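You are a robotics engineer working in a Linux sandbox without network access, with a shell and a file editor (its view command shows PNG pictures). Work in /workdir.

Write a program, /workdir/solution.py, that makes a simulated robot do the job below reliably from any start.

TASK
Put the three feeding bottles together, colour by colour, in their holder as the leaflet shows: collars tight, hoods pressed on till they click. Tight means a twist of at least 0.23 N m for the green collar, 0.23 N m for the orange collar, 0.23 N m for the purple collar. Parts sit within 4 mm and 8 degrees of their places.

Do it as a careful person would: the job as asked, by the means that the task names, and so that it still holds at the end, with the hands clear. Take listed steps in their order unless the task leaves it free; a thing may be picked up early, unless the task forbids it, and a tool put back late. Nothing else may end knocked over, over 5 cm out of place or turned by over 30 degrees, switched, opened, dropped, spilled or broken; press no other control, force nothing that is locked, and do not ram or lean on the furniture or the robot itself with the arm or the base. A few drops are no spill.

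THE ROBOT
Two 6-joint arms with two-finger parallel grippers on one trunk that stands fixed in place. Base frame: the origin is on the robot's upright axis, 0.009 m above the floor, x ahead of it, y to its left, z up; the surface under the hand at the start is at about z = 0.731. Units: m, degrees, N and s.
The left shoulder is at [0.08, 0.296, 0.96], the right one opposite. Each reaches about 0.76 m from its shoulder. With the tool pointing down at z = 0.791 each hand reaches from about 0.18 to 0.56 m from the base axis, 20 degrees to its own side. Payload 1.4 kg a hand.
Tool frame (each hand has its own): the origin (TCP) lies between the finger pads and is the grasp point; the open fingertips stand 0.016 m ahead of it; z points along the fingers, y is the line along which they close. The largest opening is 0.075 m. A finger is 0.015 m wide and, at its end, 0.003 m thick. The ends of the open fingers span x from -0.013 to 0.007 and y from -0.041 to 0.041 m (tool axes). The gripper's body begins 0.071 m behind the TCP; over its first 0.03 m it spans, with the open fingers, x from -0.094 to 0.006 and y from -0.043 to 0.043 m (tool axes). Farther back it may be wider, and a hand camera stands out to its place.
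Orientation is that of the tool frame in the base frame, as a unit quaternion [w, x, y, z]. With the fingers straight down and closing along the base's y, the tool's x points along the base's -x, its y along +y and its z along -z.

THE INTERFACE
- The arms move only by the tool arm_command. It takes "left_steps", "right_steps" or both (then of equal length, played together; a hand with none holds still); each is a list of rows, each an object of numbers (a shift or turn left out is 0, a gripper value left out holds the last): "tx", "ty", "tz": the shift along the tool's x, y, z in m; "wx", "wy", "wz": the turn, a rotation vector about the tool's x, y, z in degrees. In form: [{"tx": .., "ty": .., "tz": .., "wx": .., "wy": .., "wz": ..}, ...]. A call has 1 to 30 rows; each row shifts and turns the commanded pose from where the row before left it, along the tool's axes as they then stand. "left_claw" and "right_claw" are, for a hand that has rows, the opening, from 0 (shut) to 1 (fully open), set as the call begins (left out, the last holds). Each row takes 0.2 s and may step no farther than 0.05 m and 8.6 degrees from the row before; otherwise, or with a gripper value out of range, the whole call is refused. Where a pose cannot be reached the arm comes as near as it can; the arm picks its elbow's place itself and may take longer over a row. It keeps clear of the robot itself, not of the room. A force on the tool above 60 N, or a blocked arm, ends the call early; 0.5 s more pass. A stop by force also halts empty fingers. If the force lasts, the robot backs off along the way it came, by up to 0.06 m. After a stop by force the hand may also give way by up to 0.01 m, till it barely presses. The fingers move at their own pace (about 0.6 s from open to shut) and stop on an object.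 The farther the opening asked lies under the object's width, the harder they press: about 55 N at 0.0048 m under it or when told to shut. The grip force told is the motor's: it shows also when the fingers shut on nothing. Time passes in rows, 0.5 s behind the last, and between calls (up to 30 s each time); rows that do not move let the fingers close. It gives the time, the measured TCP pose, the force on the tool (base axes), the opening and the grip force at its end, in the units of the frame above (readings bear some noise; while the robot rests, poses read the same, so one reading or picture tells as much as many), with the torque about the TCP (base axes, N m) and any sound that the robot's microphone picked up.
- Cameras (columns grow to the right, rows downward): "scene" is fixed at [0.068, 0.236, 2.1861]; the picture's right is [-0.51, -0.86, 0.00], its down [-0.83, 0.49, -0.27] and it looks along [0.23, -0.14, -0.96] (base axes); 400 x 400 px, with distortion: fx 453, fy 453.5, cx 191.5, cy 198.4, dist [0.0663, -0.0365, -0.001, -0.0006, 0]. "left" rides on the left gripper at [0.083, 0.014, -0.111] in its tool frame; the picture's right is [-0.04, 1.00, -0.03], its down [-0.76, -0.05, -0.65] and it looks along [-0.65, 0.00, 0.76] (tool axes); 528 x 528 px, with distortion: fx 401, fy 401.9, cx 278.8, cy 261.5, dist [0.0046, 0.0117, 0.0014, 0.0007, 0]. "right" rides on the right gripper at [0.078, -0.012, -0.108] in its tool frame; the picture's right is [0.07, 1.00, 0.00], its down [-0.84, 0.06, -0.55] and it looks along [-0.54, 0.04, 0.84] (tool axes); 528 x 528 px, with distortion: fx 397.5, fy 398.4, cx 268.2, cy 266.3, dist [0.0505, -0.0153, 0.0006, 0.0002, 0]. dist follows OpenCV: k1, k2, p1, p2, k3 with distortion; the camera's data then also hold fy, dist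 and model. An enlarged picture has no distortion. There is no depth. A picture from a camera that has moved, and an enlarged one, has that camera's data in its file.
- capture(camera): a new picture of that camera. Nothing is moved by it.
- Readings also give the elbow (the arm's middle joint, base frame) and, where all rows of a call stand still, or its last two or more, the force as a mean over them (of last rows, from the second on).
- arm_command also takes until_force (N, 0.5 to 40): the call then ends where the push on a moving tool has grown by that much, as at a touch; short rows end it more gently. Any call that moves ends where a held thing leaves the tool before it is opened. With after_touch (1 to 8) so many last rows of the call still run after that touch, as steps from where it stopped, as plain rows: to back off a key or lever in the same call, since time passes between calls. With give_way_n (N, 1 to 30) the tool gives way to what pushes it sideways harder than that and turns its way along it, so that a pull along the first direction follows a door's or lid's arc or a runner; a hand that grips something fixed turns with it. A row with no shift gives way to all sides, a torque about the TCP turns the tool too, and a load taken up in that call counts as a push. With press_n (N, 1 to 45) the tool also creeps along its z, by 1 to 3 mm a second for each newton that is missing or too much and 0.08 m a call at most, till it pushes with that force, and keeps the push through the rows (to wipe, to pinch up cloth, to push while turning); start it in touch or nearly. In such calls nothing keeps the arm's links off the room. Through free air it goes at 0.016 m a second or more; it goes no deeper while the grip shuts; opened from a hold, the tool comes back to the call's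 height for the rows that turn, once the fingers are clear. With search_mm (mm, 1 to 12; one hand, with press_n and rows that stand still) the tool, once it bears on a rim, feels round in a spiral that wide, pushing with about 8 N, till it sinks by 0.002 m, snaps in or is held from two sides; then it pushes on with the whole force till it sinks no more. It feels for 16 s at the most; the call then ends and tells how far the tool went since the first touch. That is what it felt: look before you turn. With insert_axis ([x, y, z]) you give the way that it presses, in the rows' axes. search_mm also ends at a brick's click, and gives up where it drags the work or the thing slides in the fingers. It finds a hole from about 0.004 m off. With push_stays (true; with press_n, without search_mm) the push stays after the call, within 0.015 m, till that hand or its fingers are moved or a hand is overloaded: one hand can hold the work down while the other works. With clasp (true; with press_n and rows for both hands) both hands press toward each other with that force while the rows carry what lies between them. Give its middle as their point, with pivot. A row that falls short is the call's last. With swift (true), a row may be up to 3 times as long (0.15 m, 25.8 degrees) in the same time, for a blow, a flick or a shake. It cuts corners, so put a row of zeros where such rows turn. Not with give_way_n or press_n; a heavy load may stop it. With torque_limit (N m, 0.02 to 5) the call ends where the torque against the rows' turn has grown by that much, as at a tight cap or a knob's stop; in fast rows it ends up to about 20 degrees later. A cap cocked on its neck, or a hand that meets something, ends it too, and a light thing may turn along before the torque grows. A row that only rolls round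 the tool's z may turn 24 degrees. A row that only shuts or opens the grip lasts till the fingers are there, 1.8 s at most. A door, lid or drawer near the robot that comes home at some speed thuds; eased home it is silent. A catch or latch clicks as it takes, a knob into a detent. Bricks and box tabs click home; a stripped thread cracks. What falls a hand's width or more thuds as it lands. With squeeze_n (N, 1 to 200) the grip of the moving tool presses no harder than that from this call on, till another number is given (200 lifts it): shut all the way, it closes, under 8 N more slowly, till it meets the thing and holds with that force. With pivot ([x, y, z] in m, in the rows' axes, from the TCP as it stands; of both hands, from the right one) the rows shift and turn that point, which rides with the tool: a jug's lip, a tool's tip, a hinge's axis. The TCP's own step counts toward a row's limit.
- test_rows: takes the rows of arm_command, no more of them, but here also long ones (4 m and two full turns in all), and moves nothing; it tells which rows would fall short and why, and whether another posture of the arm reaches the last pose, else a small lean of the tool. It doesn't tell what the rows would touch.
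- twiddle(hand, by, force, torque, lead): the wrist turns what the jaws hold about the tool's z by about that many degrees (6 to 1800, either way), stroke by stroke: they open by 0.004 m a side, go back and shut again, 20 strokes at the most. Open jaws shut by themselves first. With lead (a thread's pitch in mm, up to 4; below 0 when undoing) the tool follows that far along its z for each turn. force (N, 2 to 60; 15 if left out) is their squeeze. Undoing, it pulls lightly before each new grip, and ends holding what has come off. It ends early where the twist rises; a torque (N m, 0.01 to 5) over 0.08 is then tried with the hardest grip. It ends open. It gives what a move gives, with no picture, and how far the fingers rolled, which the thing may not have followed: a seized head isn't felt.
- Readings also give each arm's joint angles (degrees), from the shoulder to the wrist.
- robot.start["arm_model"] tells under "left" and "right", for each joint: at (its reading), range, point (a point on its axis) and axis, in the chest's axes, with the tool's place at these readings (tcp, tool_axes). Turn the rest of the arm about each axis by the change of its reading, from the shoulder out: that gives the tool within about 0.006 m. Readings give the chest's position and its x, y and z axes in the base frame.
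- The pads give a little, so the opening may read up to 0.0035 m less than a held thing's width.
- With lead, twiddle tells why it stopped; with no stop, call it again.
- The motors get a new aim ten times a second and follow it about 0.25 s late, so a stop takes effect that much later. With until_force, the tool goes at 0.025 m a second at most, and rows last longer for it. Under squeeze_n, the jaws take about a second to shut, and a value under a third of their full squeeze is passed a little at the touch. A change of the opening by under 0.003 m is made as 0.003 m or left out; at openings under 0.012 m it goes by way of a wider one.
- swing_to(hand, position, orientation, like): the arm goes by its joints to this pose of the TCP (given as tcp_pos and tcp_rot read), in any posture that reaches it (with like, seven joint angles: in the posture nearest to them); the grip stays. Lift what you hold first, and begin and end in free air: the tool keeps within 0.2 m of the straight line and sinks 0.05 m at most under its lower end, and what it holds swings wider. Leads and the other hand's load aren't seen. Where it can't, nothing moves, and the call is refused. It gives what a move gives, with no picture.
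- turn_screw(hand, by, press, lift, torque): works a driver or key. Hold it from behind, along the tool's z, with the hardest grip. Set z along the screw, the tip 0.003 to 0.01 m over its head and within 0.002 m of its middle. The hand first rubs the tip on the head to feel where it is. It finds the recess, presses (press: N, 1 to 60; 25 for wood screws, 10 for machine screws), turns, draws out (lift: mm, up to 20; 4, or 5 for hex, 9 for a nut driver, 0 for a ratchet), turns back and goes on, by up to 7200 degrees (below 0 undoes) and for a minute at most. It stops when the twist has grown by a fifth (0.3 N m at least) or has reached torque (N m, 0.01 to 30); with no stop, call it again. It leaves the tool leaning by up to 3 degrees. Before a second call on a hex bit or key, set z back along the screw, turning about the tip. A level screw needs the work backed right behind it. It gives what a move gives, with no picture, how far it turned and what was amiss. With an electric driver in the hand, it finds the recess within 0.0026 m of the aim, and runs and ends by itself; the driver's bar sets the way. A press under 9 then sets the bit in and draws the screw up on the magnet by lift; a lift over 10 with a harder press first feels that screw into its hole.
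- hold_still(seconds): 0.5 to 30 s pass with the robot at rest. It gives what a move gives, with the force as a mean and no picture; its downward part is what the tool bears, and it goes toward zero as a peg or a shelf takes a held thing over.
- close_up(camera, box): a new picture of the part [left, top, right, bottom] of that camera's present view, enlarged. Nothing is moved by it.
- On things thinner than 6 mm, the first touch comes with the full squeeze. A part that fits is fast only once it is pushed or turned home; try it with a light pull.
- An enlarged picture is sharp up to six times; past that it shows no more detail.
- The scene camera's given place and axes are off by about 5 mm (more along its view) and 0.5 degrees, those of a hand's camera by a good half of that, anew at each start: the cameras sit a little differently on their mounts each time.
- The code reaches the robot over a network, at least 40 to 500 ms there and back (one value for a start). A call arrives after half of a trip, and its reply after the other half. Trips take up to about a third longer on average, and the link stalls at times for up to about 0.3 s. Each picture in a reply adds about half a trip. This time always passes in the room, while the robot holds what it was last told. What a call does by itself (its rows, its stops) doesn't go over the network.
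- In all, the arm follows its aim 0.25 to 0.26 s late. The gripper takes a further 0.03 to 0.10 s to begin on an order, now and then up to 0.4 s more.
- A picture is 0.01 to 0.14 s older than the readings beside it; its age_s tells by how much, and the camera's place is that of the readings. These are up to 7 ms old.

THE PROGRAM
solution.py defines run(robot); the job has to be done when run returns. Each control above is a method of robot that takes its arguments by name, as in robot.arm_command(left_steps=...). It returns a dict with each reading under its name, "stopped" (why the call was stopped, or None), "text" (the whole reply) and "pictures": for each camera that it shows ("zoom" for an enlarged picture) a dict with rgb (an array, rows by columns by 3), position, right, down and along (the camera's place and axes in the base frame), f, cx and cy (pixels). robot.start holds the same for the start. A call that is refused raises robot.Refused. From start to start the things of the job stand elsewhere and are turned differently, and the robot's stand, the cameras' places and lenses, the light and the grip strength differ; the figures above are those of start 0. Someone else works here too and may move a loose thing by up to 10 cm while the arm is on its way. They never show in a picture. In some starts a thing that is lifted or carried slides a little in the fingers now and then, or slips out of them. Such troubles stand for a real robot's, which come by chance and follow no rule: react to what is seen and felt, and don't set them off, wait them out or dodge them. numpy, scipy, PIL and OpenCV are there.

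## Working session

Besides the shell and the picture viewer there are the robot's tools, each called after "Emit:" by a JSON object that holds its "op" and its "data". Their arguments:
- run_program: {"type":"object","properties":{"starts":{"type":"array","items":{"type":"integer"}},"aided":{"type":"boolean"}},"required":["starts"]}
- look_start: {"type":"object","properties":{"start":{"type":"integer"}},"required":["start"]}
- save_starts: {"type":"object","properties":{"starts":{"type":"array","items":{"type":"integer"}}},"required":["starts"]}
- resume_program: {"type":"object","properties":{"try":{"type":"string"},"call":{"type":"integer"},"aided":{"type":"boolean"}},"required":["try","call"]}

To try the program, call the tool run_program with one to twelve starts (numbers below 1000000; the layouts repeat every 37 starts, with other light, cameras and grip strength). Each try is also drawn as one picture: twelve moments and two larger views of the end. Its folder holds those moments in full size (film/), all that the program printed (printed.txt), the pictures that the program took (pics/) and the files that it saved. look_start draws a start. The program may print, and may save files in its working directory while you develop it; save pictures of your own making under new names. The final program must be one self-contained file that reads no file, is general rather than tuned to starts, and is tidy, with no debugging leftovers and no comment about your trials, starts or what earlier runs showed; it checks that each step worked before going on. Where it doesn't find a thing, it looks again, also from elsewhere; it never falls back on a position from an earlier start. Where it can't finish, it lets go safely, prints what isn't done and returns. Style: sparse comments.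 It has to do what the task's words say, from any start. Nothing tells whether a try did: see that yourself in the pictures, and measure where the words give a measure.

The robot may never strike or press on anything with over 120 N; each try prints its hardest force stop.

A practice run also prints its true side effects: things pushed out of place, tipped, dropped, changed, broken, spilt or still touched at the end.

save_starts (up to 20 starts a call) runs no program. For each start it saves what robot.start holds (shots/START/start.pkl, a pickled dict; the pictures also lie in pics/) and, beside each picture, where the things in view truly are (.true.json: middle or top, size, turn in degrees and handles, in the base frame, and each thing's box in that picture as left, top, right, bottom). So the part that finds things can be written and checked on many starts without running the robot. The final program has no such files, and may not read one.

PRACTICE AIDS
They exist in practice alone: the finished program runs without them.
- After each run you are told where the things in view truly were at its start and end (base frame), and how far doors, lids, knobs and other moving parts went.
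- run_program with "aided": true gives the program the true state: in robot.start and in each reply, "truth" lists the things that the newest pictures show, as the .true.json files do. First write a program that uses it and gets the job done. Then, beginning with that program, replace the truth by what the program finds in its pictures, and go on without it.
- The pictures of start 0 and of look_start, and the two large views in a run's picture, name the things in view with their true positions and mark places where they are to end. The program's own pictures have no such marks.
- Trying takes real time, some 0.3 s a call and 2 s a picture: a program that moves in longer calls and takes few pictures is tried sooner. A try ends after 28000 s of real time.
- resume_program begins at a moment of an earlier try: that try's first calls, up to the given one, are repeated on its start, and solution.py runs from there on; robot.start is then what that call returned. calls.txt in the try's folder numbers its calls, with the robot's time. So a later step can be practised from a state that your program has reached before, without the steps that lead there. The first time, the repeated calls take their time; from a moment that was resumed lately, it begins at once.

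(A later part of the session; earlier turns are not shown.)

```bash
cd /workdir; cat dev/hooks.py; echo ------; cat dev/toy.py; echo -----; cat L T; ls dev tmp | head -120
```

```text
import pickle, time, io, os, traceback
np.set_printoptions(precision=3, suppress=True, linewidth=220)
_LOG = open('log.txt', 'w'); _R = None
def log(*a):
    print(f'[{_R.n} {_R.clock}]', *[round(float(x), 4) if isinstance(x, (float, np.floating)) else (np.round(x, 1) if isinstance(x, np.ndarray) and np.abs(x).max() > 5 else np.round(x, 2) if isinstance(x, np.ndarray) and (len(x) != 3 or np.abs(x).max() > 1) else x) for x in a], file=_LOG, flush=True)
class Rec:
    def __init__(s, robot):
        s.r, s.n, s.clock, s.calls, s.start, s.Refused = robot, 0, 0, [], robot.start, robot.Refused
        s.truth = robot.start.get('truth'); s.n0 = 0
    def __getattr__(s, name):
        def call(**k):
            s.n += 1
            try: r = getattr(s.r, name)(**k)
            except s.Refused as e:
                log('REFUSED', name, e); s.calls.append((name, k, e.args)); raise
            s.clock = r.get('clock', s.clock); s.truth = r.get('truth') or s.truth
            s.calls.append((name, k, {**r, 'pictures': {c: {**p, 'rgb': None} for c, p in r['pictures'].items()}}))
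            extra = [l for l in r['text'].split('\n') if l and not l.startswith(('left_', 'right_', 'chest', 'clock', 'taken', 'stops so far')) and 'joints allow' not in l and 'of its own' not in l]
            if (extra or r['stopped']) and (name != 'test_rows' or 'short' in r['text']): log('>>', name, r['stopped'], extra)
            return r
        return call
def show(view):
    view.n = _R.n
    log('view', ' '.join(f'{t.colour[0]}{t.kind[0]}:{m.quality:.2f}' + (f'/{m.miss:.1f}' if t in view.matches else f'!{m.shown:.1f}') for t, m in view.fits.items()), view.play.x / DEG)
def st(arm, tag, T=None):
    t = arm.tool
    log(tag, *(('err', (t[:3, 3] - T[:3, 3]) * 1000, np.round(rotvec(t[:3, :3] @ T[:3, :3].T) / DEG, 1)) if T is not None else ()), 'gap %.3f' % np.linalg.norm((arm.tcp(arm.aim) - arm.tcp(arm.read))[:3, 3]), 'F', arm.force, 'M', arm.moment, 'open', round(arm.opening * 1000, 1), arm.reply[arm.name + '_finger_force'])
def brief(*names):
    out = []
    for x in _R.truth or []:
        if any(n in x['name'] for n in names): out.append(f"{x['name'].split()[-1]} {x['centre'][:2]} z{x['foot_top_z'][0]} yaw{x['yaw']} tilt{x['tilt']} ")
    if out: log('   T', *out)
_KEPT = []
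def keep(cell, arm, thing, T):
    _KEPT.append((_R.n, thing.kind, thing.colour, T, arm.cal.mount, cell.world.scale, np.median(arm.cal.casts[:12], 0), arm.tool)); brief(thing.kind if thing.kind == 'nipple' else thing.colour + (' feed' if thing.kind == 'bottle' else ' ' + thing.kind))
def truths():
    out = []
    for x in _R.truth or []:
        n = x['name'].split(); c = np.array(x['centre'])
        if n[-1] == 'holder':
            a = np.radians(x['yaw']); out += [('ring', col, c + k * .078 * x['size'][0] / .232 * np.array([np.cos(a), np.sin(a), 0]), x) for k, col in zip((-1, 0, 1), COLOURS)]
        else: out.append((n[-1], n[0].replace('silicone', 'cream'), c, x))
    return out
def report(cell):
    w = cell.world; log('scale*232', w.scale * 232, [x['size'][0] for k, c, p, x in truths() if k == 'ring'][:1], 'tray z', w.height(TRAY), 'views', len(w.views), [len(v.matches) for v in w.views])
    for a in cell.arms:
        x = a.cal.error.x; log(a.name, 'off', x[:6] / DEG, 'base', x[6:9] * 1000, x[9:12] / DEG, 'sag', x[12:14] / DEG, 'mount', x[14:17] * 1000, x[17:] / DEG, 'tips', len(a.cal.tips), a.cal.error.prior[14:17] * 1000, np.std(a.cal.tips, 0) * 1000)
    for t in w.things:
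        ms = [v.matches[t] for v in w.views if t in v.matches]
        log(t, t.middle, len(ms), np.median([m.quality for m in ms] or [0]), np.median([m.miss for m in ms] or [0]))
class _P(pickle.Pickler):
    def persistent_id(s, o):
        if o is _R: return 'robot'
        if isinstance(o, type) and globals().get(o.__name__) is o and o.__module__ == __name__: return 'class ' + o.__name__
        if isinstance(o, Shape): return 'shape ' + [k for k, v in SHAPES.items() if v is o][0]
class _U(pickle.Unpickler):
    def persistent_load(s, i):
        return _R if i == 'robot' else globals()[i[6:]] if i[0] == 'c' else SHAPES[i[6:]]
def checkpoint(cell, tag):
    for v in cell.world.views[:-1]: v.picture.img = v.picture.free = None; v.picture.slopes = {}
    _P(open(f'ck_{_R.n}_{tag}.pkl', 'wb')).dump((cell, _R.n)); log('CHECKPOINT', tag)
def restore(path):
    cell, _R.n = _U(open(path, 'rb')).load(); _R.n0 = _R.n
    if 'Job' in globals(): cell.__class__ = Job
    for a in cell.arms:
        a.cal.__dict__.setdefault('casts', [])
        if not hasattr(a, 'sent'): a.note(_R.start); a.anchor(); a.droop = np.array([0, .1, .1, .1, 0, 0]) * DEG
    return cell
_run = run
def run(robot):
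    global _R
    _R = Rec(robot); t0 = time.process_time()
    try: (experiment if 'experiment' in globals() else _run)(_R)
    except Exception: log(traceback.format_exc()); print('CRASH')
    finally:
        log('cpu', time.process_time() - t0)
        pickle.dump(_KEPT, open('kept.pkl', 'wb'))
        pickle.dump((robot.start, _R.n0, _R.calls), open('calls.pkl', 'wb'))
------
"""toy.py layout [event ...]   events: slip:kind:how(up|lie|inv)[:n]  move:kind  move:holder:nloads  slide:kind"""
import os; os.environ['OMP_NUM_THREADS']=os.environ['OPENBLAS_NUM_THREADS']='1'
import sys,json,pickle,time,numpy as np,types
lay=int(sys.argv[1]); events=[e.split(':') for e in sys.argv[2:]]
d=f'/workdir/runs/toy{lay}'; os.makedirs(d,exist_ok=True); os.chdir(d)
S=types.ModuleType('sol'); sys.modules['sol']=S; exec(compile(open('/workdir/solution.py').read(),'/workdir/solution.py','exec'),S.__dict__)
S.checkpoint=lambda c,t: S.log('CHECKPOINT',t)
from sol import pose,rot,inv,apply,unit,UP,DEG,SHAPES,COLOURS,KINDS,chain,inverse,jacobian,rotvec,Rotation,flat,swing,turned,cv2,PAD
cv2.setNumThreads(0)
rng=np.random.default_rng(lay)
RGB={'green':(40,160,80),'orange':(230,120,30),'purple':(110,60,170),'cream':(225,205,150)}
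class P:
    def __init__(s,kind,colour,T): s.kind,s.colour,s.T,s.shape,s.turn,s.on=kind,colour,T,SHAPES[kind],0,None
class Toy:
    class Refused(Exception): pass
    def __init__(t):
        t.start=st=pickle.load(open(f'/workdir/shots/{lay%37}/start.pkl','rb')); t.clock=0
        L={(x['name'],round(x['centre'][1],2)):x for f in('scene','left','right') for x in json.load(open(f'/workdir/shots/{lay%37}/pics/000_{f}.true.json'))['things']}.values()
        h=[x for x in L if 'holder' in x['name']][0]; t.s=s=h['size'][0]/.232; t.z=h['foot_top_z'][0]+.004; a=np.radians(h['yaw']); t.P=[]
        for k,c in zip((-1,0,1),COLOURS): t.P.append(P('ring',c,pose(np.r_[np.array(h['centre'][:2])+k*.078*s*np.array([np.cos(a),np.sin(a)]),t.z+.0043*s])))
        for x in L:
            n=x['name'].split()
            if n[-1] in KINDS: t.P.append(P(n[-1],n[0].replace('silicone','cream'),pose(np.r_[x['centre'][:2],t.z])))
        for kind in KINDS:
            have=[p for p in t.P if p.kind==kind]
            for c in (['cream']*(3-len(have)) if kind=='nipple' else set(COLOURS)-{p.colour for p in have}):
                m=np.mean([p.T[:3,3] for p in have],0)
                q=min((q for q in m+rng.normal(size=(300,3))*[.03,.08,0] if all(flat(q,p.T[:3,3])>.07 for p in t.P)),key=lambda q:flat(q,m)); t.P.append(P(kind,c,pose(q)))
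        t.trays=[np.mean([p.T[:3,3] for p in t.P if p.kind in ks],0) for ks in(KINDS[:2],KINDS[2:])]
        t.A={}
        for n in('left','right'):
            a=S.Arm(t,n); t.A[n]=types.SimpleNamespace(base=a.base,q=a.read,cmd=a.sent,mount=a.cal.given_mount,off=rng.normal(size=6)*[.7,.7,1,2,2,2]*DEG,open=.075,held=None,F=np.zeros(6),n=n)
        t.picks={k:0 for k in KINDS}
    def tool(t,a,q=None): return chain(a.base,(a.q if q is None else q)+a.off)[0]
    def floor(t,x): return t.z if min(flat(x,c) for c in t.trays)<.17 else t.z-.004*t.s
    def support(t,p):
        x=p.T[:3,3]; b=[b for b in t.P if b is not p and b.kind==('ring' if p.kind=='bottle' else 'bottle') and flat(b.T[:3,3],x)<.012]
        if b and p.T[2,2]>.9: return b[0].T[2,3]+(S.SEAT[p.kind]-.0055*min(p.turn,500)/500)*t.s,b[0]
        return t.floor(x)+(p.shape.depth(p.T[:3,:3])-p.T[2,2]*p.shape.height/2)*t.s,None
    def reply(t,text='',stopped=None):
        r={'text':text,'stopped':stopped,'pictures':{},'clock':round(t.clock,1)}
        for n,a in t.A.items():
            T=chain(a.base,a.q)[0]; x,y,z,w=Rotation.from_matrix(T[:3,:3]).as_quat()
            r.update({n+'_tcp_pos':T[:3,3],n+'_tcp_rot':[w,x,y,z],n+'_gripper_width':a.open,n+'_force':a.F[:3],n+'_moment':a.F[3:],n+'_finger_force':0})
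        return r
    def test_rows(t,**k): return t.reply()
    def hold_still(t,**k): return t.reply()
    def swing_to(t,hand,**k): a=t.A[hand]; a.cmd=chain(a.base,a.q)[0]; return t.reply()
    def event(t,*key):
        for e in events:
            if tuple(e[:2])==key and (len(e)<4 or t.picks[key[1]]>=int(e[3])): events.remove(e); return e
    def free(t,p,x,far):
        return next(q for q in (x+rng.uniform(-1,1,3)*[far,far,0]*(1+i/100) for i in range(999)) if all(flat(q,o.T[:3,3])>(.07 if p.kind!='bottle' else .09) for o in t.P if o is not p))
    def rest(t,p):
        c=apply(p.T,p.shape.middle*t.s); ax=p.T[:3,2]; tilt=np.arccos(np.clip(ax[2],-1,1))/DEG
        to=0 if tilt<{'bottle':26,'hood':42,'nipple':48,'collar':62}[p.kind] else 113 if p.kind=='nipple' else 90 if tilt<135 else 180
        R=rot(swing(ax,unit(ax*[1,1,0])*np.sin(to*DEG)+UP*np.cos(to*DEG)))@p.T[:3,:3]; z0=p.T[2,3]-t.support(p)[0]
        p.T=pose(c-R@p.shape.middle*t.s,R); p.T[2,3],b=t.support(p); p.on=b
        if b: S.log('TOY seated',p.kind,flat(p.T[:3,3],b.T[:3,3])*1000,z0*1000,p.turn); p.T[:2,3]=b.T[:2,3]
        else: S.log('TOY rest',p.kind,tilt,to,z0*1000)
    def arm_command(t,**k):
        n='left' if 'left_steps' in k else 'right'; a=t.A[n]; text=''; assert 0<len(k[n+'_steps'])<=30
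        if n+'_claw' in k:
            want=k[n+'_claw']*.075; T=t.tool(a)
            if a.held and want>a.open: t.rest(a.held); a.held=None
            if not a.held:
                for p in t.P[::-1]:
                    x=apply(inv(p.T)@T,PAD)/t.s; w=2*max([r for r in np.arange(0,.03,.0002) for dz in(-.005,0,.005) if p.shape.inside(np.array([r,0,x[2]+dz]))],default=0)*t.s
                    if p.kind!='ring' and np.hypot(*x[:2])<.012 and want<w<a.open+.002: a.held,want=p,w; y=apply(inv(T),apply(p.T,UP*x[2]*t.s))[1]
                if a.held:
                    a.H=inv(T)@a.held.T; a.H[1,3]-=y; t.picks[a.held.kind]+=1; a.rows=0
                a.open=want
        qs=[inverse(a.base,a.cmd)]
        for row in k[n+'_steps']:
            v=np.array([row[c] for c in('tx','ty','tz','wx','wy','wz')]); lim=3 if k.get('swift') else 1
            if np.linalg.norm(v[:3])>.05*lim or np.linalg.norm(v[3:])>8.6*lim: raise t.Refused('long row')
            a.cmd=a.cmd@pose(v[:3],rot(v[3:]*DEG)); qs.append(inverse(a.base,a.cmd))
        for q in [(x+2*y+z)/4 for x,y,z in zip(qs[1:],qs[2:],qs[3:])]+qs[-1:]:
            a.q=q; t.clock+=.2; a.F=np.zeros(6); p=a.held
            if p:
                old=p.T; z,b=t.support(p); f=0; at=(t.tool(a)@a.H)[:3,3]
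                if at[2]<z:
                    for _ in range(8):
                        T=t.tool(a); X=T@a.H; J=jacobian(a.base,a.q+a.off); J[:3]+=np.cross(J[3:].T,X[:3,3]-T[:3,3]).T
                        e=np.r_[(b.T[:2,3] if b else old[:2,3])-X[:2,3],z-X[2,3],swing(X[:3,2],UP)[:2]]; J=J[:5]
                        if not b: e,J=e[2:3],J[2:3]
                        f=np.linalg.solve(J/S.STIFFNESS@J.T,e+J@(a.q-q)); a.q=q+J.T@f/S.STIFFNESS
                    a.F[2]=f[2] if b else f[0]
                p.T=t.tool(a)@a.H
                if b and p.kind=='collar' and a.F[2]>6:
                    p.turn=min(500,p.turn-rotvec(p.T[:3,:3]@old[:3,:3].T)[2]/DEG); a.F[5]=.008*a.F[2] if p.turn>497 else .03
                if b and p.kind=='hood' and a.F[2]>12 and not p.turn: text='heard: snap'; p.turn=1e-9
                a.rows+=p.T[2,3]>z+.01
                if a.rows>25:
                    if t.event('slide',p.kind): a.H=turned(a.H,np.array([0,.15,0]),PAD)@pose([.002,0,-.004])
                    e=t.event('slip',p.kind)
                    if e:
                        R=rot(UP*rng.uniform(0,7))@rot([0,{'up':0,'lie':95,'inv':180}[e[2]]*DEG,0]); p.T=pose(t.free(p,p.T[:3,3],.04)-R@p.shape.middle,R); t.rest(p); a.held=None; a.open=0
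                        return t.reply('the held thing left the tool','the held thing left the tool')
            T=t.tool(a); B=S.hand_balls(a.open); X=apply(T,B[:,:3])
            for o in t.P:
                if o is p or np.linalg.norm(o.T[:3,3]-T[:3,3])>.3: continue
                x=apply(inv(o.T),X)/t.s
                if o.shape.inside(x).any(): S.log('TOY HIT',n,o.colour,o.kind); t.hits=getattr(t,'hits',0)+1
                if o.kind!='ring' and not o.on and np.linalg.norm(apply(o.T,UP*o.shape.height)-T[:3,3])<.09 and t.event('move',o.kind): o.T=pose(t.free(o,o.T[:3,3],.07)); t.rest(o)
            for e in events:
                if e[:2]==['move','holder'] and sum(t.picks.values())>int(e[2]):
                    events.remove(e); M=pose([-.06,.01,0])@turned(np.eye(4),UP*.15,t.P[1].T[:3,3])
                    for o in t.P:
                        if o.kind=='ring' or o.on and o is not p: o.T=M@o.T
        t.clock+=.7
        return t.reply(text)
    def capture(t,camera):
        a=t.A[camera]; pic=dict(t.start['pictures'][camera]); C=chain(a.base,a.q)[0]@a.mount
        pic.update(position=C[:3,3],right=C[:3,0],down=C[:3,1],along=C[:3,2]); Pc=S.Picture(pic,a.mount,a.open,1); V=inv(t.tool(a)@a.mount)
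        img=np.full((1056,1056,3),(180,190,188),np.uint8); Q=[]
        for p in t.P:
            if np.abs(Pc.project(apply(V,p.T[:3,3]))-264).max()>600: continue
            pr=p.shape.p; m=np.maximum(1,np.linalg.norm(np.diff(pr,axis=0),axis=1)//.006).astype(int); at=np.r_[np.concatenate([i+np.arange(k)/k for i,k in enumerate(m)]),len(m)]
            an=np.linspace(0,2*np.pi,33); G=p.shape.points(np.repeat(at,33),np.tile(an,len(at))).reshape(len(at),33,3)*t.s; G=apply(p.T,G)
            if a.held is p and p.kind=='nipple': G=apply(t.tool(a),apply(inv(t.tool(a)),G)*[1,.8,1])
            G=apply(V,G); q=np.stack([G[:-1,:-1],G[:-1,1:],G[1:,1:],G[1:,:-1]],2).reshape(-1,4,3); N=unit(np.cross(q[:,2]-q[:,0],q[:,3]-q[:,1])); c=q.mean(1)
            col=np.where(np.repeat(p.shape.paint[at[:-1].astype(int)],32)[:,None],RGB[p.colour],(150,150,155))*(.75+.25*(N@V[:3,2]))[:,None]
            for i in np.flatnonzero(((N*c).sum(1)<0)&(q[:,:,2].min(1)>.02)): Q.append((-np.linalg.norm(c[i]),q[i],col[i]))
        for sd in(1,-1): Q.append((-.13,apply(inv(a.mount),(S.FINGER+[0,a.open/2,0])*[1,sd,1]),np.array([30,30,30])))
        Q.sort(key=lambda x:x[0]); px=np.int32((Pc.project(np.vstack([q for _,q,_ in Q]))*2+.5)*16); i=0
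        for _,q,col in Q: cv2.fillConvexPoly(img,cv2.convexHull(px[i:i+len(q)]),col.tolist(),8,4); i+=len(q)
        pic['rgb']=np.uint8(np.clip(cv2.GaussianBlur(cv2.resize(img,(528,528),interpolation=cv2.INTER_AREA),(0,0),.7)+rng.normal(size=(528,528,1)),0,255))
        if os.environ.get('PICS'): cv2.imwrite(f'{S._R.n:04d}.png',pic['rgb'][...,::-1])
        return {'text':'','stopped':None,'pictures':{camera:pic}}
if not hasattr(S,'log'): S.log=lambda *a: None
t=Toy(); t0=time.time(); S.run(t)
ok=all(p.on and (p.kind=='nipple' or p.on.colour==p.colour) and (p.kind!='collar' or p.turn>490) and (p.kind!='hood' or p.turn>0) for p in t.P[3:])
print('toy',sys.argv[1:],'OK' if ok else 'FAILED','hits',getattr(t,'hits',0),'clock',round(t.clock),'real',round(time.time()-t0),'unused',events)
-----
#!/bin/bash
cut -c1-260 /workdir/runs/$1/log.txt | sed "s/  */ /g; s/'//g; s/name: //; s/centre: //; s/\[ /[/g; s/ \]/]/g"
#!/bin/bash
# ./T run from to
./L $1 | awk -v a=$2 -v b=$3 '{n=substr($1,2)+0} n>=a && n<=b' | grep -v "${4:-settle}" | cut -c1-${W:-190}
dev:
ba0.py
col.py
drift.py
e1.py
e2.py
e3.py
e4.py
edge_stats.py
err0.py
err1.py
err2.py
err3.py
fr.py
fric.py
hm.py
hooks.py
hv.py
kin.py
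lay.py
laypic.py
lib.py
log.txt
m.py
meet.py
meet2.py
mont.py
nq.py
plan_all.py
pm.py
sim.py
stats.py
stiff.py
stiff2.py
t1.py
t4.py
t5.py
t6.py
t7.py
toy.py
tr.py
tw.py
vis0.py
wb.py
x1.py

tmp:
P.pkl
a.png
e1.py
e2.py
e3.py
ed.py
lay.png
m0.png
m12.png
m24.png
src_v1
src_v2
views.pkl
x.py
```

```bash
cd /workdir; cat dev/lib.py; cat tmp/ed.py; ls -t tmp/*.py | head; ls runs | tail -30
```

```text
import sys,glob,pickle,numpy as np
src=''.join(open(f).read() for f in sorted(glob.glob('/workdir/src/*.py')))
exec(src,globals())
np.set_printoptions(precision=3, suppress=True, linewidth=220)
def log(*a): print(*a)
def show(v): pass
class U(pickle.Unpickler):
    def persistent_load(s,i): return None if i=='robot' else globals()[i[6:]] if i[0]=='c' else SHAPES[i[6:]]
def load_ck(p): return U(open(p,'rb')).load()[0]
def tcp_of(r,h):
    w,x,y,z=r[h+'_tcp_rot']; return pose(r[h+'_tcp_pos'],Rotation.from_quat([x,y,z,w]).as_matrix())
from PIL import Image
def captures(d):
    """(call number, hand, pic, opening, truth)"""
    start,n0,calls=pickle.load(open(f'/workdir/runs/{d}/calls.pkl','rb'))
    fs=sorted(f for f in glob.glob(f'/workdir/runs/{d}/pics/*.png') if not f.split('/')[-1].startswith('000'))
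    fs=sorted(fs,key=lambda f:int(f.split('/')[-1].split('_')[0]))
    caps=[]; op={h:start.get(h+'_gripper_width',0.075) for h in('left','right')}
    for i,(name,k,r) in enumerate(calls):
        if isinstance(r,dict):
            for h in op: op[h]=r.get(h+'_gripper_width',op[h])
            if name in('capture','close_up'): caps.append((n0+i+1,k['camera'],list(r['pictures'].values())[0],op.get(k['camera']),r.get('truth')))
    for c,f in zip(caps,fs[len(fs)-len(caps):]): c[2]['rgb']=np.array(Image.open(f).convert('RGB')); c[2]['file']=f
    return start,caps
class Fake:
    def __init__(s,start): s.start=start
def draw(img,picture,m,col=None):
    if len(m.X)==0: return
    px=picture.project(apply(m.T,m.X))*2+0.5
    for p,g in zip(px,m.good): cv2.circle(img,tuple(np.int32(p*8)),8,col or ((0,255,0) if g else (255,0,0)),-1,cv2.LINE_AA,3)
def big(pic): return cv2.resize(np.uint8(pic['rgb'] if isinstance(pic,dict) else pic),None,fx=2,fy=2,interpolation=cv2.INTER_CUBIC)
import sys
def sub(f, a, b, n=1):
    p='/workdir/src/'+f if '/' not in f else f
    s=open(p).read()
    assert s.count(a)>=1, ('missing', f, a[:60])
    assert n==0 or s.count(a)==n, ('count', s.count(a), f, a[:60])
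    open(p,'w').write(s.replace(a,b))
def between(f, a, b, new):
    p='/workdir/src/'+f if '/' not in f else f
    s=open(p).read()
    assert s.count(a)==1, ('start', s.count(a), a)
    i=s.index(a); j=s.index(b,i+1) if b else len(s)
    open(p,'w').write(s[:i]+new+s[j:])
tmp/x.py
tmp/e3.py
tmp/e2.py
tmp/e1.py
tmp/ed.py
023_start12
024_start0
024_start12
024_start19
024_start20
024_start36
024_start7
025_start0
025_start10
025_start12
025_start19
025_start20
025_start36
025_start7
025_start9
026_start0
026_start12
026_start19
026_start20
026_start36
026_start7
027_start36
028_start36
029_start7
030_start7
toy0
toy12
toy19
toy20
toy7
```

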